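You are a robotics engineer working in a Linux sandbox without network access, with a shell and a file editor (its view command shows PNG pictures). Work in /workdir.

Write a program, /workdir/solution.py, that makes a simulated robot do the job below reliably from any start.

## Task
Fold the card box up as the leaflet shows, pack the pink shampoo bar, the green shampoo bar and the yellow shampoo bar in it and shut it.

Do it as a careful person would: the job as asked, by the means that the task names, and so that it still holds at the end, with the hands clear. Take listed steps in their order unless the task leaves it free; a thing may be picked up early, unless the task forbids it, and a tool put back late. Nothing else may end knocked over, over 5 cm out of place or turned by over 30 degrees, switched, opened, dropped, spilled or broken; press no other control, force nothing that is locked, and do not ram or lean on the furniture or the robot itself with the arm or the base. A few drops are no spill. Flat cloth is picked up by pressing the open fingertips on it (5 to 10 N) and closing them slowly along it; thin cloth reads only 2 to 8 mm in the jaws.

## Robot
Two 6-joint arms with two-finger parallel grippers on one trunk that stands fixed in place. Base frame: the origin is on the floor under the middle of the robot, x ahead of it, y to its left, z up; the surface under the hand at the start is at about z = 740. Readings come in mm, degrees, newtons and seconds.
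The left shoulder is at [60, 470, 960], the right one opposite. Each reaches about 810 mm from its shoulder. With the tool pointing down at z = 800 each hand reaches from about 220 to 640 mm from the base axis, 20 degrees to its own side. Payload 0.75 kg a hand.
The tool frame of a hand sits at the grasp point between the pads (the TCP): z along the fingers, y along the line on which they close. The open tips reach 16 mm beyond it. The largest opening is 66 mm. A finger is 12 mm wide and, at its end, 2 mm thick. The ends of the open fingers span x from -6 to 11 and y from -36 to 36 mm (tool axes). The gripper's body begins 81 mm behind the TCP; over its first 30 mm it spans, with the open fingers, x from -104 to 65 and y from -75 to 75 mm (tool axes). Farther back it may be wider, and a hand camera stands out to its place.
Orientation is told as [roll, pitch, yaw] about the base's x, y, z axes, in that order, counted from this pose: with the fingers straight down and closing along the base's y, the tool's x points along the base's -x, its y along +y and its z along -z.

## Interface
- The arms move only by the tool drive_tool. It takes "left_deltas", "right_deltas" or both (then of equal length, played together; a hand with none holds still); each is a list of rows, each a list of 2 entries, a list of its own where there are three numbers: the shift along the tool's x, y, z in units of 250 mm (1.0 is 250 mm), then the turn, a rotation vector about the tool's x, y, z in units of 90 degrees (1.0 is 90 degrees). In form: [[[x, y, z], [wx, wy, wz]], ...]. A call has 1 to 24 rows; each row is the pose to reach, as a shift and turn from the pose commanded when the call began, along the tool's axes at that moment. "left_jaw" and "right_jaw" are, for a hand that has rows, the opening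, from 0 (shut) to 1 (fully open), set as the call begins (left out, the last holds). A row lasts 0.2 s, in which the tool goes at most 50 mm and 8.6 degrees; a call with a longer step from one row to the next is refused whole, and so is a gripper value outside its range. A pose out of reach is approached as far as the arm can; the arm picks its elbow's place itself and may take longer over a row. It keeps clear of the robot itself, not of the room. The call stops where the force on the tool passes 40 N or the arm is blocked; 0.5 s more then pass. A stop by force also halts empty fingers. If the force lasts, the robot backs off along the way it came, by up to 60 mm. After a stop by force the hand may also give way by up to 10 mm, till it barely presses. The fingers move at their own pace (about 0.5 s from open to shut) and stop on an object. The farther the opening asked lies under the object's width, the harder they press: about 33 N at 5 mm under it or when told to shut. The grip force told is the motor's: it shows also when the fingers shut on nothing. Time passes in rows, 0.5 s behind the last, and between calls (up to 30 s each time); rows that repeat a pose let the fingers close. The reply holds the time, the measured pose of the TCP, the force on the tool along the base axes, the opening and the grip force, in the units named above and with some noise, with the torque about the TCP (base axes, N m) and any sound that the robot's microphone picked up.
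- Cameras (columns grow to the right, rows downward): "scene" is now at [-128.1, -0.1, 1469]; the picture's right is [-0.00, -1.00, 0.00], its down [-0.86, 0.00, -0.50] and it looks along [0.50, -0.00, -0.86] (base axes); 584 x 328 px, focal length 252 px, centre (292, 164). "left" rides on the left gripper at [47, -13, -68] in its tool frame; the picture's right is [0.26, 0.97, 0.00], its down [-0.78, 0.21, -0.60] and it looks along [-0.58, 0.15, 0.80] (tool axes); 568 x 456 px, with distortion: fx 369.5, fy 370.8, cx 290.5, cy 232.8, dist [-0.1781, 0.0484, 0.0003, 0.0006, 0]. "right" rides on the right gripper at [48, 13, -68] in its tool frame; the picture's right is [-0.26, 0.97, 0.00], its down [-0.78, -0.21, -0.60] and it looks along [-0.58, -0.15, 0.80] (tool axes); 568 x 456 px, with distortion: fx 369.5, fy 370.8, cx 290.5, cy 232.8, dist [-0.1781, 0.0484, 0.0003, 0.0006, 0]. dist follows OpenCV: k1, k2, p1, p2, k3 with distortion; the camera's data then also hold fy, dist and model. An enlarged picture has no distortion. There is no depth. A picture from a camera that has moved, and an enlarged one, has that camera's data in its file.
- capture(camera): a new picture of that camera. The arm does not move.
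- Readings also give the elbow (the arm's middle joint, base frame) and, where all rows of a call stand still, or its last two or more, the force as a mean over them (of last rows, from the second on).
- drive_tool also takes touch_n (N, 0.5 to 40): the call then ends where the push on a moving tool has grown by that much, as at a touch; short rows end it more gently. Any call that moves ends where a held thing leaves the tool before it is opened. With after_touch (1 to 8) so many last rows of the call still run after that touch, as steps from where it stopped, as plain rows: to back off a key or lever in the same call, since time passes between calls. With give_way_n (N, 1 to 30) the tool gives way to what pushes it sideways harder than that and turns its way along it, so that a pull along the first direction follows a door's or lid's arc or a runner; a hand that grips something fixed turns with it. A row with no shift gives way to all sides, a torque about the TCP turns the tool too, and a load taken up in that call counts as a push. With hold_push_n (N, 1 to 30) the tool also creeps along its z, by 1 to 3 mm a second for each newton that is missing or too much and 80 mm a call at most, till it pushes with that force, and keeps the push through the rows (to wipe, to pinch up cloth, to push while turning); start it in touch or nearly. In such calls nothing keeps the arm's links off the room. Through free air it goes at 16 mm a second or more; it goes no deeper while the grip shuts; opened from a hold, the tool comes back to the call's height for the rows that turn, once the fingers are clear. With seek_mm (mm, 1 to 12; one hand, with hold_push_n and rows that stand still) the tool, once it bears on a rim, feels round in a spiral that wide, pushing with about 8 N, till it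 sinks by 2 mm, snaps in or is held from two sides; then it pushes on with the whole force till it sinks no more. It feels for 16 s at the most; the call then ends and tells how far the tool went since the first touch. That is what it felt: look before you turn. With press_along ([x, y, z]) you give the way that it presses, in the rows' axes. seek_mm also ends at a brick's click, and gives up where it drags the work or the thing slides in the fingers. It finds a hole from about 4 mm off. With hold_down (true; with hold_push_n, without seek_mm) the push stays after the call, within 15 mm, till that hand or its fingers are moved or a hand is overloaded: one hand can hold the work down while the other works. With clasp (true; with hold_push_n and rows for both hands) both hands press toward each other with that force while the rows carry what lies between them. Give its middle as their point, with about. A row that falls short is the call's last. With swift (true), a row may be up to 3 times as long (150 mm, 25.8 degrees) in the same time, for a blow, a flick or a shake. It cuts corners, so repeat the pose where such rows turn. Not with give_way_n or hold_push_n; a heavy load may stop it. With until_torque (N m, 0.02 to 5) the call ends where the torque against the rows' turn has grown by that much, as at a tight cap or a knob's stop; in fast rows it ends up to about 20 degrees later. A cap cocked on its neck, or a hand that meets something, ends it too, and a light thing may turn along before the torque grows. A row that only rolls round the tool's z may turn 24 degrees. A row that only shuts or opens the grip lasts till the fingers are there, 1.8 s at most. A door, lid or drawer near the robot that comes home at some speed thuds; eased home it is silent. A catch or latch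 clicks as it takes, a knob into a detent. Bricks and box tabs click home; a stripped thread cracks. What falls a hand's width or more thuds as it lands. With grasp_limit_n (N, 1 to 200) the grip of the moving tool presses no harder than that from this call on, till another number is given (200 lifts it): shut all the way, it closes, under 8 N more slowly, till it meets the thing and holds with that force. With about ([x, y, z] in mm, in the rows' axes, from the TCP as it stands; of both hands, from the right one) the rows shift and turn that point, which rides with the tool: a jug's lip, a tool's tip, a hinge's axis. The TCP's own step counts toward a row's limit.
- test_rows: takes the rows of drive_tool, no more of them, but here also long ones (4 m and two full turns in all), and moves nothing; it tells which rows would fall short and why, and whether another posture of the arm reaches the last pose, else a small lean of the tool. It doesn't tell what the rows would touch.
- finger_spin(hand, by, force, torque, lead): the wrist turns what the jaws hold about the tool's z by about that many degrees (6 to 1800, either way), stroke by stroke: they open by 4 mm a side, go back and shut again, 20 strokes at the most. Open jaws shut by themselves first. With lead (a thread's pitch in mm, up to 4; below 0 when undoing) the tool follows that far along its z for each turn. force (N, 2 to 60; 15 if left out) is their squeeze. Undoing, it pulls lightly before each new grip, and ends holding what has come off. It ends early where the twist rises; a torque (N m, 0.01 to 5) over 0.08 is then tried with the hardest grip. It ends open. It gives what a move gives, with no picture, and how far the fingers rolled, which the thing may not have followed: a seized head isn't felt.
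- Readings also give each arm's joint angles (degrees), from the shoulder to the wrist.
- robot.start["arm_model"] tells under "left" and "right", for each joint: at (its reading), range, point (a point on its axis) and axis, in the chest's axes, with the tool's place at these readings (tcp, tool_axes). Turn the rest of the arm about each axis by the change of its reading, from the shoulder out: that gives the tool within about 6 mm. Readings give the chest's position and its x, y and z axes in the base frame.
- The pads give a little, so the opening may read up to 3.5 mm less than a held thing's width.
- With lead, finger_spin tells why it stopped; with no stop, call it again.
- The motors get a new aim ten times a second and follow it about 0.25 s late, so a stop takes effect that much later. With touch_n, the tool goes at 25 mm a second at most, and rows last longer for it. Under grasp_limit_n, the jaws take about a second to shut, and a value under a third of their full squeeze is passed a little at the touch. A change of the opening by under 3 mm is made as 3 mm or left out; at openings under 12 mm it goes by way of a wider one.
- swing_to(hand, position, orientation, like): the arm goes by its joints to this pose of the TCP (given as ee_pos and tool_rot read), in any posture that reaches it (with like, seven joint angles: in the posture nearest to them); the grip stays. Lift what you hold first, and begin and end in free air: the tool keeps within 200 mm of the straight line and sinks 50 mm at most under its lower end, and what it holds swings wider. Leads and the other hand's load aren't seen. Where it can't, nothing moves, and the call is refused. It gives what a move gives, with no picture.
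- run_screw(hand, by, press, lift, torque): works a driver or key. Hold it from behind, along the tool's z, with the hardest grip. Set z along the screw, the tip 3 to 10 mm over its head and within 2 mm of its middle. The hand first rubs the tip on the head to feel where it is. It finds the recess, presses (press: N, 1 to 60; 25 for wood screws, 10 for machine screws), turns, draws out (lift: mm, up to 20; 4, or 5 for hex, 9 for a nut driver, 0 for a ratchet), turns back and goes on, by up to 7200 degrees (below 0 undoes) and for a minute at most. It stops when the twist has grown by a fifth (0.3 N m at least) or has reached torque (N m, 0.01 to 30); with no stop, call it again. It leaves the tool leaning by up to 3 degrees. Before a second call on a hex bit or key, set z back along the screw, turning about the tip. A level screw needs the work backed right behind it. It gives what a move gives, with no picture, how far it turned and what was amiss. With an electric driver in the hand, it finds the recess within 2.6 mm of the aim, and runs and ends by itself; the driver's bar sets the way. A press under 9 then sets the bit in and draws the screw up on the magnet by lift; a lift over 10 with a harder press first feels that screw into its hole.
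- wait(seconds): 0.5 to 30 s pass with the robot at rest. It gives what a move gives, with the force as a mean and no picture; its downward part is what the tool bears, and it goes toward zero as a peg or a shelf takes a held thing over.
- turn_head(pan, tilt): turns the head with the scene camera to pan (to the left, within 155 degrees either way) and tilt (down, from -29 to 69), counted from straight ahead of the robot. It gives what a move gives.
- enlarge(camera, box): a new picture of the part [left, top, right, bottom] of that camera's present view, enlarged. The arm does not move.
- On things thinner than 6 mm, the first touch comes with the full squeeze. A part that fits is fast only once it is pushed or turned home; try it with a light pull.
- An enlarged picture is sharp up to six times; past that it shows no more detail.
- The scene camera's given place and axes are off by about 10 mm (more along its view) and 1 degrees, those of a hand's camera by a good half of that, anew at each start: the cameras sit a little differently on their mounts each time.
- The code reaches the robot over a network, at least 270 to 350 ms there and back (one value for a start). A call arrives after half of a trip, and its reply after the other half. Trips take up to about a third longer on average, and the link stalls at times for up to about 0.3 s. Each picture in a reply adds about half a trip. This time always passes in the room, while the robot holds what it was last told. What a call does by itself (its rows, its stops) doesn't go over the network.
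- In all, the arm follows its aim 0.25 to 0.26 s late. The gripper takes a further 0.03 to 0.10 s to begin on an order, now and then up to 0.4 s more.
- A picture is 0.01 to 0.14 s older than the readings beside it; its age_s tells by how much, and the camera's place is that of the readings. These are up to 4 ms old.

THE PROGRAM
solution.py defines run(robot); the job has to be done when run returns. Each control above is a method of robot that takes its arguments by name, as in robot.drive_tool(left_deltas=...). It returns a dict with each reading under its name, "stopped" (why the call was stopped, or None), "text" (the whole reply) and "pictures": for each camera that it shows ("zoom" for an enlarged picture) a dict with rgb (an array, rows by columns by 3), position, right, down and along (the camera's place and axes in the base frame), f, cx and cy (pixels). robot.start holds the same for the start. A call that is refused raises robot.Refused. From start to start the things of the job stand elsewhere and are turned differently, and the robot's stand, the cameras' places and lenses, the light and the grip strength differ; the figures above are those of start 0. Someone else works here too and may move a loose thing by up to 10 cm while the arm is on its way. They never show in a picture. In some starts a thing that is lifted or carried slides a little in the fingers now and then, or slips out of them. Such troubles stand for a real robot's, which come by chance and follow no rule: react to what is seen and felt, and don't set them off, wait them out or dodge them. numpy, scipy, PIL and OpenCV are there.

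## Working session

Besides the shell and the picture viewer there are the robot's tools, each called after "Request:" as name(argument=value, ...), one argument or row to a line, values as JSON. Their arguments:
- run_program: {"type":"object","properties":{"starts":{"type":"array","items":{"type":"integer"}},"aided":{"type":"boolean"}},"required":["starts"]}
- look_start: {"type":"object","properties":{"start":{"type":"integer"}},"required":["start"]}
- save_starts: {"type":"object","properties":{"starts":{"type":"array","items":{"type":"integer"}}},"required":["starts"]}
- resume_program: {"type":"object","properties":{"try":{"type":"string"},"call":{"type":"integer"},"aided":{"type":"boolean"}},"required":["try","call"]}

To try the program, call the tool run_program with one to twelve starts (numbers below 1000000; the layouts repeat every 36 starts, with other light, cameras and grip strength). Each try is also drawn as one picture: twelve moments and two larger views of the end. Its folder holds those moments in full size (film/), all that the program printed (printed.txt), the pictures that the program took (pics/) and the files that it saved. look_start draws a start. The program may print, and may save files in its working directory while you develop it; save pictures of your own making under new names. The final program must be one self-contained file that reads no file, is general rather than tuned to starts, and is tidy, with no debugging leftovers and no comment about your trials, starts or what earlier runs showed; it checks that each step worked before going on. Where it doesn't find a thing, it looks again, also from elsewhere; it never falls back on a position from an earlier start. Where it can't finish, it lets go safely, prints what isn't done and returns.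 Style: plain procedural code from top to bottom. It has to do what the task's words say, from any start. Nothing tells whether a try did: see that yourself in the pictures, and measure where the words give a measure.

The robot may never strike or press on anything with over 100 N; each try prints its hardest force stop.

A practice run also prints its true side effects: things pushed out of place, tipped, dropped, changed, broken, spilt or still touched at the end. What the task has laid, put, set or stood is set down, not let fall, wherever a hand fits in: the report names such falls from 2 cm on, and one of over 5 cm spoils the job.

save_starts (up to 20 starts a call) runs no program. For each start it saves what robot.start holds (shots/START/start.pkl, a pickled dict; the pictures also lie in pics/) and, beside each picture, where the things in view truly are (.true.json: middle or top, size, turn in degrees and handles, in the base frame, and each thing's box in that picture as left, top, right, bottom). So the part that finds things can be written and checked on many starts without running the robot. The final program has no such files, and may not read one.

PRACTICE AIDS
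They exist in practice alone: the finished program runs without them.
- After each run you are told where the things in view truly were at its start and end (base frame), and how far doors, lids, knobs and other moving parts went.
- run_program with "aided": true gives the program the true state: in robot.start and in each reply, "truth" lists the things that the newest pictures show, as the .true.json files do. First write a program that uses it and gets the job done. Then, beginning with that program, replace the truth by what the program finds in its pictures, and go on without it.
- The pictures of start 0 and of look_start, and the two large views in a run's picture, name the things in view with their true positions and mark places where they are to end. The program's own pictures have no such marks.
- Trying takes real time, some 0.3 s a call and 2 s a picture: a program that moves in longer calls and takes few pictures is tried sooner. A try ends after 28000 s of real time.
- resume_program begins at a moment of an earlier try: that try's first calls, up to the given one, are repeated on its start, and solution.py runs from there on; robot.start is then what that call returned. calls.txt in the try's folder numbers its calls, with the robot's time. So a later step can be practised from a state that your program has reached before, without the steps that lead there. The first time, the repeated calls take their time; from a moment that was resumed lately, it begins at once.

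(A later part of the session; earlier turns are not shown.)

```bash
cd /workdir; cat src/1_arm.py src/2_sight.py
```

```text
"""Fold the card box as its leaflet shows, pack the three shampoo bars in it and shut it.

Lengths are in mm, angles in degrees and forces in newtons.  A pose is (position, rotation matrix).
The box frame lies in the middle of the base on the table: u runs along the front wall, v toward
the lid and z up.
"""
import itertools
import warnings
from types import SimpleNamespace

import cv2
import numpy as np
from scipy.optimize import least_squares
from scipy.spatial.transform import Rotation


class Trouble(Exception):
    """A step did not go as planned."""


# ---------------------------------------------------------------- vectors and rotations

UP = np.array([0., 0., 1.])
DOWN = np.diag([-1., 1., -1.])
HALF_TURN = np.diag([-1., -1., 1.])
TABLE = 740.


def vec(*values):
    return np.array(values, float)


def unit(v):
    return np.asarray(v, float) / np.linalg.norm(v)


def sin(a):
    return np.sin(np.radians(a))


def cos(a):
    return np.cos(np.radians(a))


def heading(d):
    return np.degrees(np.arctan2(d[1], d[0]))


def wrap(a):
    return (a + 180) % 360 - 180


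def rot(w):
    """Matrix of a rotation vector."""
    return cv2.Rodrigues(np.radians(np.asarray(w, float)))[0]


def rotvec(R):
    return np.degrees(Rotation.from_matrix(R).as_rotvec())


def axes(z, y):
    """Tool axes with the fingers along z, closing as nearly along y as can be."""
    z = unit(z)
    y = unit(y - z * (y @ z))
    return np.column_stack([np.cross(y, z), y, z])


def between(a, b, step, turn):
    """Evenly spaced poses that lead from a to b."""
    w = rotvec(b[1] @ a[1].T)
    n = int(np.ceil(max(np.linalg.norm(b[0] - a[0]) / step, np.linalg.norm(w) / turn, 1e-6)))
    return [(a[0] + (b[0] - a[0]) * k / n, rot(w * k / n) @ a[1]) for k in range(1, n + 1)]


# ---------------------------------------------------------------- arm model

HANDS = ('left', 'right')
SIGN = {'left': 1, 'right': -1}
SHOULDER = {hand: vec(60, 470 * SIGN[hand], 960) for hand in HANDS}
JOINT_LOW = vec(-175, -104, 2, -175, -105, -175)
JOINT_HIGH = vec(175, 70, 178, 175, 126, 175)
FRICTION = vec(.22, .75, .55, .25, .22, .3)
STIFFNESS = vec(80, 200, 240, 55, 110, 20)
LAST_LINK = np.array([[0, 0, 1.], [0, 1, 0], [-1, 0, 0]])
TIP = 16.
OPEN = 66.


def forward(hand, q):
    """Pose of the TCP, and a point on each joint's axis with its direction."""
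    s = SIGN[hand]
    joint_axes = np.array([[0, 0, -s], [0, 1, 0], [0, 1, 0], [-s, 0, 0], [0, 1, 0], [-s, 0, 0]])
    links = [SHOULDER[hand], (0, 0, 0), (59.55, 0, 300), (0, 0, 0), (300, 0, 0), (0, 0, 0)]
    p, R, points, directions = np.zeros(3), np.eye(3), [], []
    for link, axis, angle in zip(links, joint_axes, q - vec(0, 0, 90, 0, 0, 0)):
        p = p + R @ link
        points.append(p)
        directions.append(R @ axis)
        R = R @ rot(axis * angle)
    return p + R[:, 0] * 199.7, R @ LAST_LINK, np.array(points), np.array(directions)


def inverse(hand, p, R):
    """Joint angles with the wrist bent down, or None where the arm is too short."""
    s = SIGN[hand]
    wrist = p - R[:, 2] * 199.7 - SHOULDER[hand]
    upper, d = np.hypot(59.55, 300), np.linalg.norm(wrist)
    if not 60 < d < upper + 299.5:
        return None
    swing, rise = heading(wrist), np.degrees(np.arcsin(wrist[2] / d))
    high = rise + np.degrees(np.arccos((upper ** 2 + d * d - 9e4) / (2 * upper * d)))
    low = rise - np.degrees(np.arccos((9e4 + d * d - upper ** 2) / (600 * d)))
    rest = (rot(UP * swing) @ rot((0, -low, 0))).T @ R @ LAST_LINK.T
    a, b, c = Rotation.from_matrix(rest).as_euler('XYX', degrees=True)
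    return vec(-s * swing, 78.773 - high, 11.227 + high - low, -s * a, b, -s * c)


def nearest_joints(hand, p, R, q):
    """Joint angles for a pose, found from a posture close to it."""
    for _ in range(25):
        at, facing, points, directions = forward(hand, q)
        error = np.r_[p - at, 200 * np.radians(rotvec(R @ facing.T))]
        if np.abs(error).max() < .02:
            break
        J = np.vstack([np.cross(directions, at - points).T, 200 * directions.T])
        q = q + np.degrees(np.linalg.solve(J.T @ J + 25 * np.eye(6), J.T @ error))
    return q


def leeway(hand, p, R):
    """Degrees left to the nearest joint limit; below zero where the pose is out of reach."""
    q = inverse(hand, p, R)
    if q is None:
        return -99.
    return min((q - arms[hand].offset - JOINT_LOW).min(), (JOINT_HIGH + arms[hand].offset - q).min())


def comfortable(hand, p, R):
    """Whether a pose is well within reach, with a bent wrist and the gripper clear of the robot's plate."""
    q = inverse(hand, p, R)
    body = p + np.array([(0, 75, -96), (0, -75, -96), (65, 0, -81), (-65, 0, -81)]) @ R.T
    return (q is not None and np.all((q > JOINT_LOW + 3)[:5] & (q < JOINT_HIGH - 3)[:5]) and q[4] > 13
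            and np.all((body[:, 0] > 188) | (body[:, 2] > 880)))


def lead(hand, q, way, push):
    """How far the soft joints' command must lead them: for weight, friction and a push of the tips."""
    p, R, points, directions = forward(hand, q)

    def torque(at, force):
        return np.cross(directions, (at - points) / 1000) @ force

    elbow, wrist, gripper = (torque(at, -9.81 * UP) for at in (points[2], points[4], p - R @ (15, 0, 110)))
    sag = (vec(0, .144, 0, 0, 0, 0) * elbow + vec(0, .072, .09, 0, 0, 0) * wrist
           + vec(0, .104, .13, .585, .052, 0) * gripper)
    return FRICTION * way - sag + np.degrees(torque(p + TIP * R[:, 2], push) / STIFFNESS)


# ---------------------------------------------------------------- readings and motion

rig = SimpleNamespace(robot=None, reading={}, clicks=0, scene=None, scene_pose=None)
arms = {hand: SimpleNamespace(offset=np.zeros(6), mount=np.zeros(6), sent=None, aim=None, q=None,
                              way=np.zeros(6), stopped=False) for hand in HANDS}
NO_PUSH = np.zeros(3)


def call(control, **arguments):
    """Use one of the robot's controls and keep what it reads."""
    try:
        reply = getattr(rig.robot, control)(**arguments)
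    except rig.robot.Refused as refusal:
        raise Trouble(f'{control} was refused: {refusal}') from None
    rig.reading.update(reply)
    rig.clicks += sum(line.count('click') for line in reply['text'].splitlines() if 'heard' in line)
    return reply


def read_pose(hand):
    turned = Rotation.from_euler('xyz', rig.reading[hand + '_tool_rot'], degrees=True)
    return vec(*rig.reading[hand + '_ee_pos']), turned.as_matrix() @ DOWN


def read_joints(hand):
    return nearest_joints(hand, *read_pose(hand), np.delete(rig.reading[hand + '_joint angles'], 2))


def pose(hand):
    """Where the TCP truly is, after calibration."""
    return forward(hand, read_joints(hand) + arms[hand].offset)[:2]


def width(hand):
    return rig.reading[hand + '_width']


def fingertip(hand, side=0):
    p, R = pose(hand)
    return p + R @ (0, side * width(hand) / 2, TIP)


def tips_at(point, R, side=0, opening=0):
    """The pose that puts one fingertip (side 1 or -1), or the middle between both, on a point."""
    return point - R @ (0, side * opening / 2, TIP), R


def restart(hand, sent):
    """Go on from where the hand is now."""
    arm = arms[hand]
    arm.sent, arm.aim, arm.q, arm.way = sent, pose(hand), read_joints(hand) + arm.offset, np.zeros(6)


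def settle(hand):
    """Send a known pose, since rows count from the last one sent.  Only for a hand in free air."""
    p, R = read_pose(hand)
    p = p + 15 * UP
    angles = Rotation.from_matrix(R @ DOWN).as_euler('xyz', degrees=True)
    call('swing_to', hand=hand, position=p.tolist(), orientation=angles.tolist())
    arms[hand].stopped = False
    restart(hand, (p, R))


def plan_rows(hand, path, push, step, turn, still):
    """The commands that lead the true TCP along a path, each with the state that it leaves."""
    arm = arms[hand]
    sent, aim, q, way, rows = arm.sent, arm.aim, arm.q, arm.way, []
    for point in path:
        for aim in between(aim, point, step, turn):
            if leeway(hand, *aim) <= 0:
                raise Trouble(f'the {hand} hand does not reach {aim[0].round()}')
            goal = inverse(hand, *aim)
            if goal[4] < 12 or abs(goal[3] - q[3]) > 60:
                goal = nearest_joints(hand, *aim, q)
            way = way / 2 if still else np.clip(way + (goal - q) * 4, -1, 1)
            q = goal
            ahead = lead(hand, q, way, point[2] if len(point) > 2 else push)
            for sent in between(sent, forward(hand, q - arm.offset + ahead), 48, 8.4):
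                rows.append((sent, aim, q, way))
    return rows


def drive(hand, path, jaw=None, push=NO_PUSH, hold=0, step=30, turn=6, still=False, **options):
    """Move through poses; a third entry of a pose, or push, is the force that the tips exert."""
    arm = arms[hand]
    rows = plan_rows(hand, path, push, step, turn, still)
    rows += rows[-1:] * hold
    if jaw is not None:
        options[hand + '_jaw'] = float(np.clip(jaw / OPEN, 0, 1))
    while rows:
        p, R = arm.sent
        options[hand + '_deltas'] = [[((sent[0] - p) @ R / 250).tolist(), (rotvec(R.T @ sent[1]) / 90).tolist()]
                                     for sent, *_ in rows[:24]]
        reply = call('drive_tool', **options)
        stopped = reply['stopped'] or next((key for key in reply if 'out of reach' in key), None)
        arm.stopped |= bool(stopped)
        if not stopped:
            arm.sent, arm.aim, arm.q, arm.way = rows[:24][-1]
            rows = rows[24:]
        elif 'left the tool' in stopped:
            # Sprung card that eases in the jaws ends a call as a lost load would; the path goes on.
            done = max(1, int(stopped.split('row ')[1].split()[0]) - 1)
            last, (p, R) = rows[done - 1], read_pose(hand)
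            arm.sent = (p + 2 * UP, R)
            rows = [(sent, *last[1:]) for sent in between(arm.sent, last[0], 48, 8.4)] + rows[done:]
        else:
            restart(hand, read_pose(hand))
            raise Trouble(f'the {hand} hand was stopped: {stopped}')


def go(hand, goal, **options):
    drive(hand, [goal], **options)


def grip(hand, opening, rows=3, **options):
    go(hand, arms[hand].aim, jaw=opening, hold=rows - 1, **options)


def rise(hand, by):
    go(hand, (pose(hand)[0] + by * UP, arms[hand].aim[1]))


def press(hand, goal, force):
    """Land on something and build the push up gently."""
    p, R = goal
    ramp = [(p, R, -UP * f) for f in np.linspace(0, force, 6)[1:]]
    drive(hand, [(p + 1.5 * UP, R)] + ramp, hold=1, still=True)


def travel(hand, goal, **options):
    """A long move by the joints that never sinks under its lower end."""
    if leeway(hand, *goal) <= 0:
        raise Trouble(f'the {hand} hand does not reach {goal[0].round()}')
    start, end = arms[hand].q, inverse(hand, *goal)
    poses = [forward(hand, q)[:2] for q in np.linspace(start, end, int(np.abs(end - start).max() / 3) + 2)]
    floor = min(poses[0][0][2], goal[0][2])
    poses = [(vec(p[0], p[1], max(p[2], floor)), R) for p, R in poses]
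    path = poses[:1]
    for here, ahead in zip(poses[1:], poses[2:]):
        if len(between(path[-1], ahead, 38, 7.2)) > 1:
            path.append(here)
    drive(hand, path[1:] + poses[-1:], step=40, turn=7.5, **options)


def park(hand):
    """Wait high in front of the shoulder, clear of the other hand and of the head's view."""
    place = SHOULDER[hand] + (250, 0, 70)
    if arms[hand].aim[0][2] < TABLE + 150:
        travel(hand, forward(hand, arms[hand].q - vec(0, 14, 0, 0, 0, 0))[:2])
    if np.linalg.norm(arms[hand].aim[0] - place) > 30:
        travel(hand, (place, DOWN), jaw=OPEN, grasp_limit_n=200)
    if arms[hand].stopped:
        settle(hand)


# ---------------------------------------------------------------- the box as hinged panels

CARD = 3.


def mirrored(half):
    return [(-u, v) for u, v in half] + half[::-1]


def list_panels():
    """Each panel's parent, a point on its crease, its outward direction and its flat outline."""
    tabbed = [(93, -123.4), (91, -165.1), (70.5, -165.1), (69, -168.2), (37, -168.2), (35.5, -165.1)]
    panels = {
        'base': (None, (0, 0), (0, 0), mirrored([(96.5, 71.5), (96.5, -71.5)])),
        'front': ('base', (0, -71.5), (0, -1), mirrored([(98, -71.5), (98, -116.6)])),
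        'top': ('front', (0, -116.6), (0, -1), mirrored([(94, -116.6), (94, -123.4)])),
        'inner': ('top', (0, -123.4), (0, -1), mirrored(tabbed)),
        'back': ('base', (0, 71.5), (0, 1), mirrored([(96.5, 116.6), (96.5, 71.5)])),
        'lid': ('back', (0, 116.6), (0, 1), mirrored([(92.3, 249.6), (92.3, 116.6)])),
        'flap': ('lid', (0, 249.6), (0, 1), mirrored([(75.4, 286.3), (86.5, 249.6)]))}
    wing = [(92.3, 123.5), (101, 124.5), (112, 133.5), (121.5, 146), (128, 164), (128, 229.6), (92.3, 242.6)]
    front_ear = [(99.3, -68.2), (99.3, -126), (129.3, -126), (139.8, -106.5), (139.8, -68.2)]
    back_ear = [(139.8, 68.2), (139.8, 100), (129.3, 120.6), (99.3, 120.6), (99.3, 68.2)]
    side = [(96.5, -68.2), (141.5, -68.2), (141.5, 68.2), (96.5, 68.2)]
    for s in (1, -1):
        for name, parent, at, out, outline in (
                ('side', 'base', (96.5, 0), (s, 0), side),
                ('wing', 'lid', (92.3, 190), (s, 0), wing),
                ('front ear', ('side', s), (120, -68.2), (0, -1), front_ear),
                ('back ear', ('side', s), (120, 68.2), (0, 1), back_ear)):
            panels[name, s] = (parent, (s * at[0], at[1]), out, [(s * u, v) for u, v in outline[::s]])
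    return {name: (parent, vec(*at, CARD / 2), vec(*out, 0), np.array(outline, float))
            for name, (parent, at, out, outline) in panels.items()}


PANELS = list_panels()
NAMES = list(PANELS)
CUT, CREASE, SLOT = range(3)


def list_marks():
    """Points along all cut edges, creases and slots: place, direction, kind and panel."""
    lines = [(vec(38 * s, -64), vec(68 * s, -64), SLOT, 0) for s in (1, -1)]
    for k, (name, (_, _, _, outline)) in enumerate(PANELS.items()):
        for a, b in zip(outline, np.roll(outline, -1, 0)):
            hinges = [other for other, (parent, at, out, _) in PANELS.items() if name in (other, parent)
                      and parent and max(abs((end - at[:2]) @ out[:2]) for end in (a, b)) < .1]
            if hinges in ([], [name]) and np.linalg.norm(b - a) > 12:
                lines.append((a, b, CREASE if hinges else CUT, k))
    marks = []
    for a, b, kind, k in lines:
        length = np.linalg.norm(b - a)
        for x in np.linspace(4.5, length - 4.5, int(length / 6)):
            marks.append((*(a + unit(b - a) * x), CARD / 2, *unit(b - a), 0, kind, k))
    marks = np.array(marks)
    return SimpleNamespace(at=marks[:, :3], along=marks[:, 3:6], kind=marks[:, 6], panel=marks[:, 7].astype(int))


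def draw_blank():
    """A map of the flat blank, one cell to the mm, that holds each panel's number."""
    cells = np.full((600, 600), -1, np.int32)
    for k, (_, _, _, outline) in enumerate(PANELS.values()):
        cv2.fillPoly(cells, [np.int32((outline + 300) * 16)], k, shift=4)
    return cells


MARKS = list_marks()
BLANK = draw_blank()
box = SimpleNamespace(p=np.zeros(3), yaw=0., angle=dict.fromkeys(NAMES, 0.), unsure={})


def on_box(u, v, z):
    return box.p + rot(UP * box.yaw) @ (u, v, z)


def along_box(u, v, z=0):
    return rot(UP * box.yaw) @ (u, v, z)


def folded(angle):
    """The rotation and shift that take each panel from the flat blank to its place."""
    turns, shifts = [np.eye(3)], [np.zeros(3)]
    for name, (parent, at, out, _) in list(PANELS.items())[1:]:
        k, R = NAMES.index(parent), rot(vec(out[1], -out[0], 0) * angle[name])
        turns.append(turns[k] @ R)
        shifts.append(shifts[k] + turns[k] @ (at - R @ at))
    return np.array(turns), np.array(shifts)


def placed(frames, panel, points):
    return np.einsum('nij,nj->ni', frames[0][panel], points) + frames[1][panel]


def hanging_on(names):
    """These panels and all that hang on them."""
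    moved = set(names)
    for name, (parent, *_) in PANELS.items():
        if parent in moved:
            moved.add(name)
    return moved


def borne_by(names):
    """Which marks move with these panels."""
    return np.isin(MARKS.panel, [NAMES.index(name) for name in hanging_on(names)])


def crossings(frames, eye, points, panel):
    """Whether another panel lies before each point as seen from the eye, and whether one lies behind."""
    before, behind = np.zeros(len(points), bool), np.zeros(len(points), bool)
    for k, (R, shift) in enumerate(zip(*frames)):
        start, ray = (eye - shift) @ R, (points - eye) @ R
        for face in (0, CARD):
            s = (face - start[2]) / np.where(np.abs(ray[:, 2]) < 1e-6, 1e-6, ray[:, 2])
            cell = np.clip(start[:2] + s[:, None] * ray[:, :2] + 300.5, 0, 599).astype(int)
            hit = (BLANK[cell[:, 1], cell[:, 0]] == k) & (panel != k) & (s > 0)
            before |= hit & (s < 1)
            behind |= hit & (s >= 1)
    return before, behind


# ---------------------------------------------------------------- finding the box in a picture

def camera_of(picture):
    """The pose of the camera as it is told."""
    u, _, v = np.linalg.svd(np.column_stack([picture[key] for key in ('right', 'down', 'along')]))
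    return vec(*picture['position']), u @ v


def project(picture, camera, points):
    d = (points - camera[0]) @ camera[1]
    depth = np.maximum(d[..., 2], 1)
    x, y = d[..., 0] / depth, d[..., 1] / depth
    r2 = x * x + y * y
    k1, k2, p1, p2, k3 = picture.get('dist', np.zeros(5))
    scale = 1 + r2 * (k1 + r2 * (k2 + r2 * k3))
    x, y = x * scale + 2 * p1 * x * y + p2 * (r2 + 2 * x * x), y * scale + p1 * (r2 + 2 * y * y) + 2 * p2 * x * y
    pixels = np.stack([picture['f'] * x + picture['cx'], picture.get('fy', picture['f']) * y + picture['cy']], -1)
    return np.where((r2 < 2.5)[..., None], pixels, -1e4)


def sample(image, pixels):
    flat = np.float32(pixels).reshape(len(pixels), -1, 2)
    values = cv2.remap(image, flat[..., 0], flat[..., 1], cv2.INTER_LINEAR, borderValue=(0, 0, 0, 0))
    return values.reshape(*pixels.shape[:-1], -1)


def rays_of(picture, pixels):
    """The directions, in the camera's axes, in which these pixels look."""
    K = np.array([[picture['f'], 0, picture['cx']], [0, picture.get('fy', picture['f']), picture['cy']], [0, 0, 1]])
    flat = cv2.undistortPoints(np.float64(pixels).reshape(-1, 1, 2), K, vec(*picture.get('dist', np.zeros(5))))
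    return np.dstack([flat, np.ones(len(flat))[:, None]]).reshape(*np.shape(pixels)[:-1], 3)


def meets(camera, rays, solid):
    """Which rays meet a convex solid, given as rows (a, b, c, d) for a x + b y + c z <= d."""
    solid = np.array(solid, float)
    closing = rays @ (solid[:, :3] @ camera[1]).T + 1e-9
    distance = (solid[:, 3] - solid[:, :3] @ camera[0]) / closing
    return np.where(closing < 0, distance, 0).max(-1).clip(0) < np.where(closing > 0, distance, 1e9).min(-1)


def prepare(picture, solids):
    """Add layers to a picture: lightness, brownness, where the robot does not hide things, and hue
    relative to the table.  solids are known parts of the robot, each with the camera's pose in its frame."""
    colour = np.log(cv2.GaussianBlur(np.float32(picture['rgb']), (0, 0), .7) + 4)
    light, warm = colour.mean(2), colour[..., 0] - colour[..., 2]
    bright = np.percentile(light, 80)
    grey = cv2.GaussianBlur(warm, (0, 0), 2) < .62 * np.median(warm[light > bright - .3])
    black = np.uint8((light < bright - .75) & grey | (light < bright - 1.45))
    black = cv2.morphologyEx(black, cv2.MORPH_OPEN, np.ones((11, 11)))
    rows, columns = light.shape
    rays = rays_of(picture, np.dstack(np.meshgrid(np.arange(1.5, columns, 4), np.arange(1.5, rows, 4))))
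    for camera, solid in solids:
        black |= cv2.resize(np.uint8(meets(camera, rays, solid)), (columns, rows))
    clear = 1 - cv2.dilate(black, np.ones((7, 7)))
    hue = -np.diff(colour, axis=2)
    hue -= np.median(hue[light > np.percentile(light, 65)], axis=0)
    return {**picture, 'layers': np.dstack([light, warm - .3 * light, np.float32(clear)]), 'hue': hue}


def in_box_frame(camera, p, yaw):
    R = rot(UP * yaw)
    return (camera[0] - p) @ R, R.T @ camera[1]


def visible_marks(picture, eye, angle, chosen):
    """How the chosen marks should look from a camera in the box frame; hidden ones are left out."""
    frames = folded(angle)
    index = np.flatnonzero(chosen)
    panel, kind = MARKS.panel[index], MARKS.kind[index]
    point = placed(frames, panel, MARKS.at[index])
    along, face = np.einsum('nij,nj->ni', frames[0][panel], MARKS.along[index]), frames[0][panel, :, 2]
    out, view = np.cross(along, face), eye[0] - point
    bend = np.abs([angle[NAMES[k]] for k in panel])
    rounded = (kind == CREASE) & (bend > 25)
    aside = np.cross(along, view)
    aside *= (np.sign((aside * out).sum(1)) / np.linalg.norm(aside, axis=1))[:, None]
    out = np.where(rounded[:, None], aside, out)
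    edge_shows = (kind == CUT) & ((out * view).sum(1) > 0)
    face_side = np.sign((face * view).sum(1))
    lift = np.where(edge_shows | rounded | (kind == SLOT), 0, face_side * CARD / 2)
    point = point + face * lift[:, None] + out * rounded[:, None] * CARD / 2
    pixel = project(picture, eye, point)
    step, step_out, step_face = (project(picture, eye, point + d) - pixel for d in (along, out, face))
    normal = step[:, ::-1] * (1, -1) / (np.linalg.norm(step, axis=1, keepdims=True) + 1e-9)
    normal *= np.where((step_out * normal).sum(1) < 0, -1, 1)[:, None]
    scale = (step_out * normal).sum(1)
    edge = (kind == CUT) | rounded
    band = np.where(edge, edge_shows * CARD * np.abs((step_face * normal).sum(1)), 3 * scale)
    hidden, _ = crossings(frames, eye[0], point + np.where(edge[:, None], out, face), panel)
    outlined = edge & (scale > .3) & ~np.logical_or(*crossings(frames, eye[0], point + 4 * out, panel))
    keep = (~hidden & (pixel > 4).all(1) & (pixel < vec(*picture['rgb'].shape[1::-1]) - 5).all(1)
            & (np.linalg.norm(step, axis=1) > .25)
            & np.where(edge, (band > 1) | outlined, (band > 1) & (bend < 12) & (face_side > 0)))
    fields = dict(index=index, panel=panel, edge=edge, point=point, pixel=pixel, step=step, normal=normal, band=band,
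                  open=outlined, fluted=edge_shows & (np.abs(MARKS.along[index, 1]) > .6),
                  flat_point=MARKS.at[index] + lift[:, None] * UP)
    return SimpleNamespace(**{name: values[keep] for name, values in fields.items()})


def evidence(picture, marks, reach):
    """How much each mark looks as it should, at each pixel up to reach across it; nan where hidden.
    A cut edge shows as a dark line, as a row of flutes, or as a step from brown to the table's colour."""
    across = marks.band[:, None] * vec(-.5, -.2, .2, .5) + vec(-1.5, 0, 0, 1.5)
    across = np.arange(-reach, reach + 1)[None, :, None] + across[:, None, :]
    pixels = (marks.pixel[:, None, None, None] + across[..., None, None] * marks.normal[:, None, None, None]
              + np.linspace(-5, 5, 9)[:, None] * marks.step[:, None, None, None])
    samples = sample(picture['layers'], pixels)
    light, brown, clear = np.moveaxis(samples.mean(3), -1, 0)
    ripple = np.abs(np.diff(samples[..., 0], 2, axis=3)).mean(3)
    dark_line = (np.minimum(light[..., 0], light[..., 3]) - light[..., 1:3].mean(-1)) * np.where(
        marks.edge, np.clip(marks.band - .5, 0, 1) / .2, 1 / .06)[:, None]
    flutes = (ripple[..., 1:3].mean(-1) - np.maximum(ripple[..., 0], ripple[..., 3])) / .04
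    fluted = (marks.fluted * np.clip(marks.band - 1.2, 0, 1))[:, None]
    colour_step = np.minimum((brown[..., 0] - brown[..., 3]) / .12, 2) * marks.open[:, None]
    value = (1 - fluted) * dark_line + fluted * (np.minimum(flutes, 3) + .3 * dark_line.clip(0, 1)) + colour_step
    return np.where(clear.min(-1) > .99, value, np.nan)


def search(picture, camera, reach, yaws, skip=(), cell=2.):
    """The best place of the box near its last one, by sliding its marks over a view from above."""
    n, r = int((340 + reach) / cell), int(reach / cell)
    y, x = np.mgrid[-n:n + 1, -n:n + 1] * cell
    pixels = project(picture, camera, box.p + np.dstack([x, y, np.full_like(x, CARD / 2)]))
    light, brown, clear = cv2.split(picture['layers'])
    lines = cv2.morphologyEx(light, cv2.MORPH_BLACKHAT, np.ones((9, 9)))
    lines, brown, clear = cv2.split(sample(cv2.GaussianBlur(np.dstack([lines, brown, clear]), (0, 0), 1.2), pixels))
    clear = cv2.erode(np.float32(clear > .99), np.ones((5, 5)))
    slope = np.dstack(np.gradient(cv2.GaussianBlur(brown, (0, 0), 1))[::-1])
    slope = cv2.GaussianBlur(slope * (clear / (np.linalg.norm(slope, axis=2) + .015))[..., None], (0, 0), 1)
    lines = clear * lines / (lines + .15)
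    lines = 2 * (cv2.GaussianBlur(lines, (0, 0), 1) - cv2.GaussianBlur(lines, (0, 0), 5))
    wide = dict(f=1e3, cx=2e3, cy=2e3, rgb=np.empty((4000, 4000, 0)))
    best = (-np.inf,)
    for yaw in yaws:
        eye, R = in_box_frame(camera, box.p, yaw), rot(UP * yaw)
        marks = visible_marks(wide, eye, box.angle, ~borne_by(skip))
        rays = [np.c_[(marks.pixel + d - 2e3) / 1e3, np.ones(len(marks.pixel))] @ (R @ eye[1]).T
                for d in (0, marks.step, marks.normal)]
        at, ahead, beside = ((R @ eye[0] + ray * (CARD / 2 - eye[0][2]) / np.minimum(ray[:, 2:], -.01))[:, :2]
                             for ray in rays)
        score = np.zeros((2 * r + 1, 2 * r + 1), np.float32)
        for (i, j), step, out, band, is_open in zip(np.int32(at / cell + n + .5), ahead - at, beside - at,
                                                    marks.band * marks.edge, marks.open):
            if r <= min(i, j) and max(i, j) <= 2 * n - r:
                window = np.s_[j - r:j + r + 1, i - r:i + r + 1]
                normal = unit((step[1], -step[0]))
                if is_open:
                    score -= slope[window] @ np.float32(normal * np.sign(normal @ out))
                if band > 1:
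                    score += lines[window]
        j, i = np.unravel_index(score.argmax(), score.shape)
        if score[j, i] > best[0]:
            best = (score[j, i], box.p + vec(i - r, j - r, 0) * cell, yaw)
    return best[1:]


def supports(picture, eye, angle, options):
    """How well the picture bears out the edges of each of several sets of angles.  Edges that belong
    to the rest of the box count for nothing."""
    chosen = borne_by(options[0])
    rest = visible_marks(picture, eye, angle, ~chosen)
    taken = np.zeros(picture['rgb'].shape[:2], np.uint8)
    strokes = rest.pixel[rest.edge, None] + rest.step[rest.edge, None] * vec(-3, 3)[:, None]
    cv2.polylines(taken, list(np.int32(strokes.round())), False, 1, 4)

    def support(shape):
        marks = visible_marks(picture, eye, {**angle, **shape}, chosen)
        if len(marks.index) == 0:
            return 0
        own = marks.edge & (taken[tuple(np.int32(marks.pixel.round()).T[::-1])] == 0)
        return np.nansum((np.clip(evidence(picture, marks, 1).max(1), 0, 1.5) - .4) * own)

    return np.array([support(shape) for shape in options])


def refine(picture, camera, p, yaw, angle, spread, skip=(), reaches=(8, 5, 3, 3)):
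    """Fit the model to the picture's edges.  spread tells how far the box (x, y, yaw), the camera
    (shift, turn) and each crease may be from the values given."""
    free = np.flatnonzero(spread)
    x = np.zeros(len(spread))

    def state(x):
        moved = (camera[0] + x[3:6], rot(x[6:9]) @ camera[1])
        bent = {name: angle[name] + d for name, d in zip(NAMES, x[9:])}
        return in_box_frame(moved, p + vec(x[0], x[1], 0), yaw + x[2]), bent

    def across(x, marks):
        eye, bent = state(x)
        return (project(picture, eye, placed(folded(bent), marks.panel, marks.flat_point)) * marks.normal).sum(1)

    for reach in reaches:
        marks = visible_marks(picture, *state(x), ~borne_by(skip))
        if len(marks.index) < 15:
            return None
        value = evidence(picture, marks, reach)
        shown = ~np.isnan(value[:, reach - 1:reach + 2]).any(1)
        value = np.pad(value, ((0, 0), (1, 1)), constant_values=np.nan)
        peak = np.nan_to_num(value[:, 1:-1], nan=-9).argmax(1) + 1
        low, top, high = (value[np.arange(len(peak)), peak + d] for d in (-1, 0, 1))
        found = (top > .35) & (low + high < 2 * top)
        shift = np.where(found, peak - 1 - reach + (low - high) / (2 * (low + high) - 4 * top - 1e-9), 0)
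        error = -shift
        here = across(x, marks)
        J = np.array([across(x + .05 * np.eye(len(x))[k], marks) - here for k in free]).T / .05
        for _ in range(6):
            weight = found * np.where(marks.edge, 1, .5) / (1 + (error * 4 / reach) ** 2)
            information = J.T @ (J * weight[:, None]) + np.diag(spread[free] ** -2.)
            change = -np.linalg.solve(information, J.T @ (weight * error) + x[free] / spread[free] ** 2)
            x[free] += change
            error = error + J @ change
    doubt = np.zeros(len(x))
    doubt[free] = np.sqrt(np.diag(np.linalg.inv(information)))
    cut = shown & marks.edge
    matched = cut & found & (np.abs(error) < 1.5)
    return SimpleNamespace(p=p + vec(x[0], x[1], 0), yaw=yaw + x[2], angle=state(x)[1], eye=state(x)[0],
                           doubt=doubt, information=information, marks=marks, error=error,
                           shown=marks.index[cut], matched=marks.index[matched],
                           quality=matched.sum() / (cut.sum() + 8))
```

```bash
cd /workdir; cat src/3_look.py src/6_pack.py
```

```text
# ---------------------------------------------------------------- looking

LENS = {'left': (vec(47, -13, -68), unit((-.58, .15, .8))), 'right': (vec(48, 13, -68), unit((-.58, -.15, .8)))}
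PLATE = [(1, 0, 0, 180), (0, 0, 1, 836), (0, 0, -1, -810)]
OUTLINE = np.array([(u, v, CARD) for *_, outline in PANELS.values() for u, v in outline])
OUTLINE_PANEL = np.array([k for k, (*_, outline) in enumerate(PANELS.values()) for _ in outline])


def spread(place=(0, 0, 0), camera=(0, 0, 0, 0, 0, 0), creases=0):
    return np.r_[place, camera, 0, np.zeros(len(NAMES) - 1) + creases]


def corners(p, yaw):
    """All corners of the box as it is folded now, were it to stand at this place."""
    return p + placed(folded(box.angle), OUTLINE_PANEL, OUTLINE) @ rot(UP * yaw).T


def scene_picture(points, margin):
    """An enlarged picture from the head that shows these points and a margin round them."""
    around = [points + vec(x, y, 0) * margin for x in (-1, 1) for y in (-1, 1)]
    pixels = project(rig.scene, rig.scene_pose, np.vstack(around))
    size = vec(*rig.scene['rgb'].shape[1::-1])
    half = size / 2 * min(1, (np.ptp(pixels, axis=0) / size).max())
    middle = np.clip((pixels.min(0) + pixels.max(0)) / 2, half, size - half)
    reply = call('enlarge', camera='scene', box=[int(x) for x in np.r_[middle - half, middle + half]])
    return prepare(reply['pictures']['zoom'], [(rig.scene_pose, PLATE)])


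def finger(side, opening):
    """A finger's wedge in the tool frame, a little enlarged."""
    return [(0, 0, 1, TIP + 1), (1, 0, .3, 11.5), (-1, 0, .3, 11.5),
            (0, -side, -.1, -opening / 2), (0, side, .45, opening / 2 + 10.5)]


def hand_picture(hand):
    """A picture from a hand, with the joint readings and the camera's told place on the gripper."""
    picture = call('capture', camera=hand)['pictures'][hand]
    (p, R), (at, facing), arm = read_pose(hand), camera_of(picture), arms[hand]
    picture = {**picture, 'hand': hand, 'joints': read_joints(hand), 'mount': ((at - p) @ R, R.T @ facing)}
    mount = (picture['mount'][0] + arm.mount[:3], rot(arm.mount[3:]) @ picture['mount'][1])
    return prepare(picture, [(hand_camera(picture, arm.offset, arm.mount), PLATE)]
                   + [(mount, finger(side, width(hand))) for side in (1, -1)])


def hand_camera(picture, offset, mount):
    p, R = forward(picture['hand'], picture['joints'] + offset)[:2]
    at, facing = picture['mount']
    return p + R @ (at + mount[:3]), R @ rot(mount[3:]) @ facing


def view_of(hand, target, R, distance):
    """The pose from which the hand's camera looks straight at a target."""
    at, along = LENS[hand]
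    return target - R @ (at + along * distance), R


def find_blank():
    """Find the flat blank anywhere before the robot, from the head alone."""
    for pan, tilt in ((0, 58), (-15, 52), (15, 64)):
        call('turn_head', pan=pan, tilt=tilt)
        rig.scene = call('capture', camera='scene')['pictures']['scene']
        rig.scene_pose = camera_of(rig.scene)
        box.p = vec(380, -130, TABLE)
        picture = scene_picture(box.p + np.array([(0, 250, 0), (0, -300, 0)]), 260)
        box.p, box.yaw = search(picture, rig.scene_pose, 260, np.arange(0, 360, 3.), cell=4.)
        fit = blank_from_head((15, 15, 15, 1, 1, 1))
        if fit:
            return fit
    raise Trouble('the blank was not found')


def blank_from_head(camera_spread):
    picture = scene_picture(corners(box.p, box.yaw), 25)
    p, yaw = search(picture, rig.scene_pose, 24, box.yaw + np.arange(-4, 4.1))
    fit = refine(picture, rig.scene_pose, p, yaw, box.angle, spread((30, 30, 3), camera_spread))
    if fit and fit.quality > .55:
        box.p, box.yaw = fit.p, fit.yaw
        return fit
    return None


def calibration_views(hand, count=11):
    """Safe and well spread poses from which the hand's camera sees the blank."""
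    chance, views = np.random.default_rng(0), []
    for _ in range(20000):
        target = on_box(chance.uniform(-80, 80), chance.uniform(-110, 200), 0)
        tipped = rot(rot(UP * chance.uniform(0, 360)) @ (chance.uniform(0, 45), 0, 0))
        p, R = view_of(hand, target, tipped @ rot(UP * chance.uniform(0, 360)) @ DOWN, chance.uniform(190, 270))
        if (R @ LENS[hand][1])[2] < -.72 and p[2] > TABLE + 100 and 280 < p[0] < 480 and leeway(hand, p, R) > 10:
            q = inverse(hand, p, R)
            if q[2] > 25 and abs(q[3]) < 80 and q[4] > 25 and abs(q[5]) < 150:
                views.append((q[5], (p, R)))
        if len(views) == count:
            break
    return [view for _, view in sorted(views, key=lambda view: view[0])]


def sighting(picture, reach):
    """Where a hand's camera stood relative to the blank, and the weight of that measurement."""
    arm = arms[picture['hand']]
    camera = hand_camera(picture, arm.offset, arm.mount)
    p, yaw = search(picture, camera, reach, box.yaw + np.linspace(-1, 1, 11) * reach / 6)
    fit = refine(picture, in_box_frame(camera, p, yaw), np.zeros(3), 0, box.angle,
                 spread(camera=(30, 30, 30, 6, 6, 6)), reaches=(14, 10, 6, 4, 3, 3))
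    if not fit or fit.quality < .55:
        return None
    doubt = np.linalg.inv(fit.information) + np.diag([.4, .4, .4, .01, .01, .01])
    return picture, fit.eye, np.linalg.cholesky(np.linalg.inv(doubt)).T


def fit_arms(sightings):
    """The joint offsets, camera mounts and place of the blank that explain all sightings."""
    usual = np.r_[np.tile([3] * 6 + [5] * 3 + [.8] * 3, 2), 40, 40, 4]

    def misfit(x):
        errors = [x / usual]
        for picture, eye, weight in sightings:
            own = x[:24].reshape(2, 2, 6)[HANDS.index(picture['hand'])]
            at, facing = in_box_frame(hand_camera(picture, *own), box.p + vec(*x[24:26], 0), box.yaw + x[26])
            errors.append(weight @ np.r_[at - eye[0], rotvec(facing @ eye[1].T)])
        return np.concatenate(errors)

    x = np.zeros(27)
    for loss in ('soft_l1', 'cauchy'):
        x = least_squares(misfit, x, loss=loss, f_scale=2.5, x_scale=usual, max_nfev=25).x
    for hand, own in zip(HANDS, x[:24].reshape(2, 2, 6)):
        arms[hand].offset, arms[hand].mount = own
    errors = np.linalg.norm(misfit(x)[27:].reshape(-1, 6), axis=1)
    box.p, box.yaw = box.p + vec(*x[24:26], 0), box.yaw + x[26]
    return errors


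def calibrate():
    """Measure both arms and all three cameras against the flat blank."""
    for _ in range(3):
        before = find_blank()
        pictures = []
        for hand in HANDS:
            for view in calibration_views(hand):
                travel(hand, view, hold=1)
                pictures.append(hand_picture(hand))
            park(hand)
        after = blank_from_head((15, 15, 15, 1, 1, 1))
        if not after or np.linalg.norm(after.eye[1].T @ after.eye[0] - before.eye[1].T @ before.eye[0]) > 6:
            continue
        for reach in (60, 20):
            sightings = list(filter(None, (sighting(picture, reach) for picture in pictures)))
            errors = fit_arms(sightings)
        good = [picture['hand'] for (picture, _, _), error in zip(sightings, errors) if error < 8]
        for hand in HANDS:
            restart(hand, arms[hand].sent)
        if min(good.count(hand) for hand in HANDS) >= 6:
            R = rot(UP * box.yaw)
            rig.scene_pose = (box.p + R @ after.eye[0], R @ after.eye[1])
            return
    raise Trouble('the arms could not be measured against the blank')


def expect(options):
    """Note that some creases may have turned, to one of these sets of angles."""
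    box.unsure = {names: guess for names, guess in box.unsure.items() if not set(names) & set(options[0])}
    box.unsure[tuple(options[0])] = SimpleNamespace(options=options, scores=0, doubt=np.inf)


def sweep(name, low, high):
    return [{name: angle} for angle in np.arange(low, high + 1., 2)]


def doubted():
    return [name for names in box.unsure for name in names]


def observe(picture, camera, p, yaw, place_spread, camera_spread):
    """Update the box from a picture, if it shows it well.  What several pictures show of a doubted
    crease adds up, and its angle is taken from the one that shows it best."""
    bent = hanging_on(doubted() + [name for name in NAMES if abs(box.angle[name]) > 5])
    loose = np.array([name in bent for name in NAMES[1:]])
    fit = refine(picture, camera, p, yaw, box.angle, spread(place_spread, camera_spread, 1.5 * loose), doubted())
    if not fit:
        return False
    angle, scores = dict(fit.angle), {}
    for names, guess in sorted(box.unsure.items(), key=lambda item: NAMES.index(item[0][0])):
        scores[names] = guess.scores + supports(picture, fit.eye, angle, guess.options)
        angle.update(guess.options[scores[names].argmax()])
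    fit = refine(picture, camera, fit.p, fit.yaw, angle, spread(place_spread, camera_spread, 3 * loose), (), (4, 3, 3))
    if not fit or fit.quality < .45 or fit.doubt[:2].max() > 2:
        return False
    box.p, box.yaw = fit.p, fit.yaw
    for names, guess in list(box.unsure.items()):
        doubt, guess.scores = fit.doubt[9 + NAMES.index(names[0])], scores[names]
        if doubt < guess.doubt or abs(angle[names[0]] - box.angle[names[0]]) > 8:
            box.angle.update({name: fit.angle[name] for name in names})
            guess.doubt = doubt
        totals = np.array([list(shape.values()) for shape in guess.options]).cumsum(1)[:, [0, -1]]
        rivals = np.abs(totals - totals[guess.scores.argmax()]).max(1) > 14
        if guess.scores.max() > guess.scores[rivals].max(initial=0) + 2 and guess.doubt < 1.2:
            del box.unsure[names]
    return True


def glance(hand, target, R, distance):
    """A picture of a target from a hand, and its camera; from nearer the shoulder if need be."""
    p = view_of(hand, target, R, distance)[0]
    p[2] = max(p[2], TABLE + 105)
    inward = unit((SHOULDER[hand] - p) * (1, 1, 0))
    views = [(p + inward * back + (out, 0, 0), R) for back in range(0, 121, 20) for out in (0, 40)]
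    travel(hand, next((view for view in views if comfortable(hand, *view)), views[0]), jaw=OPEN, hold=1)
    return look_now(hand)


def look_now(hand):
    picture = hand_picture(hand)
    return picture, hand_camera(picture, arms[hand].offset, arms[hand].mount)


def seen_from_head(reach):
    picture = scene_picture(corners(box.p, box.yaw), reach)
    yaws = box.yaw + np.linspace(-1, 1, 2 * (reach // 10) + 5) * (4 + reach / 5)
    p, yaw = search(picture, rig.scene_pose, reach, yaws, doubted())
    return observe(picture, rig.scene_pose, p, yaw, (8, 8, 3), (.5, .5, .5, .02, .02, .02))


def seen_from_hand(hand, target, R):
    return observe(*glance(hand, on_box(*target), R, 270), box.p, box.yaw, (2.5, 2.5, 1), (.01, .01, 1.5, .3, .3, .01))


def look(*views):
    """Find the box from the head, farther afield if it is not where it was.  Creases that the head
    cannot make out are looked at with the right hand: from these views first, then from others."""
    park('right')
    if not (seen_from_head(20) or seen_from_head(130)):
        raise Trouble('the box is not seen as it should be')
    for target, R in views or [((0, 0, 20), rot(UP * turn) @ DOWN) for turn in (90, 10)]:
        if box.unsure:
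            seen_from_hand('right', target, R)
    box.unsure = {}
    park('right')


# ---------------------------------------------------------------- the shampoo bars

COLOURS = ('pink', 'green', 'yellow')
HUES = {'pink': (.4, -.3), 'green': (-.31, .17), 'yellow': (.04, .57),
        'board': (-.17, -.12), 'label': (-.06, -.15), 'table': (0, 0), 'card': (.09, .1), 'shaded card': (.16, .34)}
BAR = np.array([(x, y, z) for x, y in [(25, 23), (23, 25), (-23, 25), (-25, 23), (-25, -23), (-23, -25),
                                      (23, -25), (25, -23)] for z in (1, 21)], float)
SLOTS = (57, 0, -57)
HOLD = 8.


def hue_mask(picture, *names):
    distances = [np.linalg.norm(picture['hue'] - hue, axis=2) for hue in HUES.values()]
    nearest = np.isin(np.argmin(distances, axis=0), [list(HUES).index(name) for name in names])
    light = picture['layers'][..., 0]
    return np.uint8(nearest & (light > np.percentile(light, 80) - 1.5))


def on_level(picture, camera, pixels, z):
    """The points at height z that these pixels show."""
    rays = rays_of(picture, pixels) @ camera[1].T
    return camera[0] + rays * (z - camera[0][2]) / np.minimum(rays[..., 2:], -.01)


def in_box(p):
    u, v, _ = (p - box.p) @ rot(UP * box.yaw)
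    return abs(u) < 92 and abs(v) < 68


def floor_under(p):
    board = np.linalg.norm(job.obstacles[:, :2] - p[:2], axis=1) < 10
    return TABLE + (CARD if in_box(p) else 8 * board.any())


def find_bar(picture, camera, colour, foot=None):
    """The foot and turn of a bar, from a block fitted to the outline of its colour; or None.
    foot is the height of a bar that does not lie on anything."""
    speck = int(max(1, 1.2 * picture['f'] / (camera[0][2] - (foot or TABLE)))) * 2 + 1
    mask = cv2.morphologyEx(hue_mask(picture, colour), cv2.MORPH_OPEN, np.ones((speck, speck)))
    pixels = np.argwhere(mask)[:, ::-1].astype(float)
    if len(pixels) < 60:
        return None
    points = on_level(picture, camera, pixels, (foot or TABLE) + 22)
    cells = np.int32((points[:, :2] + (0, 800)) / 4).clip(0, 399)
    plan = np.zeros((400, 400), np.uint8)
    plan[cells[:, 0], cells[:, 1]] = 1
    count, groups = cv2.connectedComponents(cv2.dilate(plan, np.ones((7, 7))))
    ways = np.array([(cos(a), sin(a)) for a in range(0, 360, 10)]).T
    bars = []
    for k in range(1, count):
        own = groups[cells[:, 0], cells[:, 1]] == k
        size, middle = np.ptp(points[own, :2], axis=0), points[own].mean(0)
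        if size.min() < 25 or size.max() > 115 or not 150 < middle[0] < 760:
            continue
        z, extent = foot or floor_under(middle), (pixels[own] @ ways).max(0) + .5
        scale = np.linalg.norm(middle - camera[0]) / picture['f']

        def misfit(x):
            block = project(picture, camera, (x[0], x[1], z) + BAR @ rot(UP * x[2]).T)
            beyond = ((block @ ways).max(0) - extent) * scale
            return np.where(beyond > 0, beyond / 2, beyond)

        for yaw in (0, 30, 60):
            fit = least_squares(misfit, (*middle[:2], yaw), loss='soft_l1', diff_step=1e-4)
            bars.append(SimpleNamespace(p=vec(*fit.x[:2], z), yaw=fit.x[2], error=np.abs(fit.fun).mean()))
    return min((bar for bar in bars if bar.error < 4), key=lambda bar: bar.error, default=None)


def table_picture():
    return scene_picture(np.array([(440, -200, TABLE), (440, 330, TABLE)]), 230)


def survey():
    """Find the bars and their board, and note how far the table is known to be free."""
    picture = table_picture()
    bars = [find_bar(picture, rig.scene_pose, colour) for colour in COLOURS]
    bars = [bar for bar in bars if bar]
    if not bars:
        raise Trouble('no shampoo bar is in sight')
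    y, x = np.mgrid[-200:201:4, -200:201:4]
    points = np.dstack([x, y, 0 * x]) + (*np.mean([bar.p[:2] for bar in bars], axis=0), TABLE + 8)
    mask = hue_mask(picture, 'board', 'label', *COLOURS) & (picture['layers'][..., 2] > 0)
    mask = sample(mask, project(picture, rig.scene_pose, points))[..., 0]
    mask = cv2.morphologyEx(cv2.morphologyEx(mask, cv2.MORPH_CLOSE, np.ones((3, 3))), cv2.MORPH_OPEN, np.ones((5, 5)))
    _, groups = cv2.connectedComponents(mask)
    under = [groups.flat[np.linalg.norm(points - bar.p, axis=2).argmin()] for bar in bars]
    board = points[np.isin(groups, under) & (mask > 0) & (np.hypot(x, y) < 185)]
    tops = [bar.p + BAR[1::2] @ rot(UP * bar.yaw).T + 8 * UP for bar in bars]
    job.obstacles = np.vstack([board[::3], *tops])


def grasp_axes(toward, lean):
    """The tool's axes, leaning about the line on which it closes, with the camera on the low side."""
    return axes(toward * sin(lean) - UP * cos(lean), np.cross(UP, toward))


def bar_pose(u, lean, height=0):
    """The pose that holds a bar over its place, leaning no more than the near side and bars allow."""
    allowed = min(lean, 20 if u > 30 else 32)
    height += 25 * sin(lean - allowed)
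    return tips_at(on_box(u, 0, CARD + HOLD + height), grasp_axes(along_box(-1, 0), allowed))


def plan_grasp(bar, u):
    """The least lean at which the left hand reaches both a bar and its place, and the grasp."""
    ways = []
    for lean, k in itertools.product(range(0, 45, 4), range(4)):
        toward = rot(UP * (bar.yaw + 90 * k)) @ (1, 0, 0)
        grasp = tips_at(bar.p + HOLD * UP, grasp_axes(toward, lean))
        room = min(4, leeway('left', *grasp), leeway('left', *bar_pose(u, lean)))
        if not in_box(bar.p) or abs(toward @ along_box(1, 0)) > .7:
            ways.append((20 * room - lean + 10 * toward @ unit(bar.p - SHOULDER['left']), lean, grasp))
    return max(ways, key=lambda way: way[0])[1:]


def locate_bar(colour):
    """Find a bar from the head, or else from the left hand."""
    for hand in HANDS:
        park(hand)
    bar = find_bar(table_picture(), rig.scene_pose, colour)
    for target in (box.p, vec(300, 120, TABLE), vec(480, 150, TABLE), vec(380, 350, TABLE)):
        if not bar:
            R = rot(UP * heading(target - SHOULDER['left'])) @ DOWN
            bar = find_bar(*glance('left', target, R, 300), colour)
    if not bar:
        raise Trouble(f'the {colour} bar is not in sight')
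    return bar


def bar_in_fingers(colour):
    """Where a bar is, seen from the left fingertips, if it is between them."""
    tips = fingertip('left')
    bar = find_bar(*look_now('left'), colour, max(tips[2] - HOLD, floor_under(tips)))
    return bar and (bar.p - tips) * (1, 1, 0)


def take_bar(colour, grasp):
    """Grip a bar by its sides, unless it is no longer where it was."""
    p, R = grasp
    travel('left', (p - 70 * R[:, 2], R), jaw=OPEN, grasp_limit_n=15)
    go('left', grasp, step=20, hold=1)
    offset = bar_in_fingers(colour)
    if offset is None or np.linalg.norm(offset) > 9:
        return False
    grip('left', 0, 6)
    return holds_bar()


def holds_bar():
    return 42 < width('left') < 55


def place_bar(colour, u, lean):
    """Carry a held bar low over the table, lift it over the wall and set it down in the box."""
    p, R = arms['left'].aim
    over, R_over = bar_pose(u, lean, 52)
    go('left', (p + 30 * R[:, 2] / R[2, 2], R))
    if not in_box(p):
        before = over + along_box(0, -120)
        if (p - before) @ along_box(0, -1) > 0:
            travel('left', (vec(*before[:2], p[2] + 30), R_over))
        go('left', (vec(*arms['left'].aim[0][:2], over[2]), arms['left'].aim[1]))
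        if not holds_bar():
            return
        travel('left', (over, R_over))
    go('left', bar_pose(u, lean, 28), hold=1)
    if not holds_bar():
        return
    offset = bar_in_fingers(colour)
    shift = arms['left'].aim[0] - pose('left')[0] - (0 if offset is None else offset)
    shift = along_box(np.clip(shift @ along_box(1, 0), -25, 25), 0)
    drive('left', [(bar_pose(u, lean, height)[0] + shift, R_over) for height in (28, 14, 0)], push=-UP, step=12, hold=1)


def pack_bar(colour, u):
    """Put a bar in its place, and again until a close look shows it there."""
    for _ in range(7):
        bar = locate_bar(colour)
        park('left')
        look()
        lean, grasp = plan_grasp(bar, u)
        if leeway('left', *grasp) < 2 and not in_box(bar.p):
            drag('left', bar.p + 22 * UP, 75 * unit((job.obstacles.mean(0) - bar.p) * (1, 1, 0)))
            continue
        bar = find_bar(*glance('left', bar.p, grasp[1], 230), colour)
        if not bar:
            continue
        if np.all(np.abs((bar.p - on_box(u, 0, 0)) @ rot(UP * box.yaw))[:2] < (7, 25)):
            return
        lean, grasp = plan_grasp(bar, u)
        if take_bar(colour, grasp):
            try:
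                place_bar(colour, u, lean)
            except Trouble:
                rise('left', 25)
                drive('left', [(vec(*grasp[0][:2], arms['left'].aim[0][2]), grasp[1]), grasp], hold=1)
        grip('left', 60)
        rise('left', 90)
    raise Trouble(f'the {colour} bar is not in its place')


def pack_bars():
    """Pack the bars in a row, each the farther from the robot the farther it lay."""
    if not job.slots:
        far = sorted(COLOURS, key=lambda colour: np.linalg.norm(locate_bar(colour).p - SHOULDER['left']))
        job.slots = dict(zip(far, SLOTS))
    for colour, u in job.slots.items():
        pack_bar(colour, u)
    for colour in COLOURS:
        if not in_box(locate_bar(colour).p):
            raise Trouble(f'the {colour} bar is not in the box')
```

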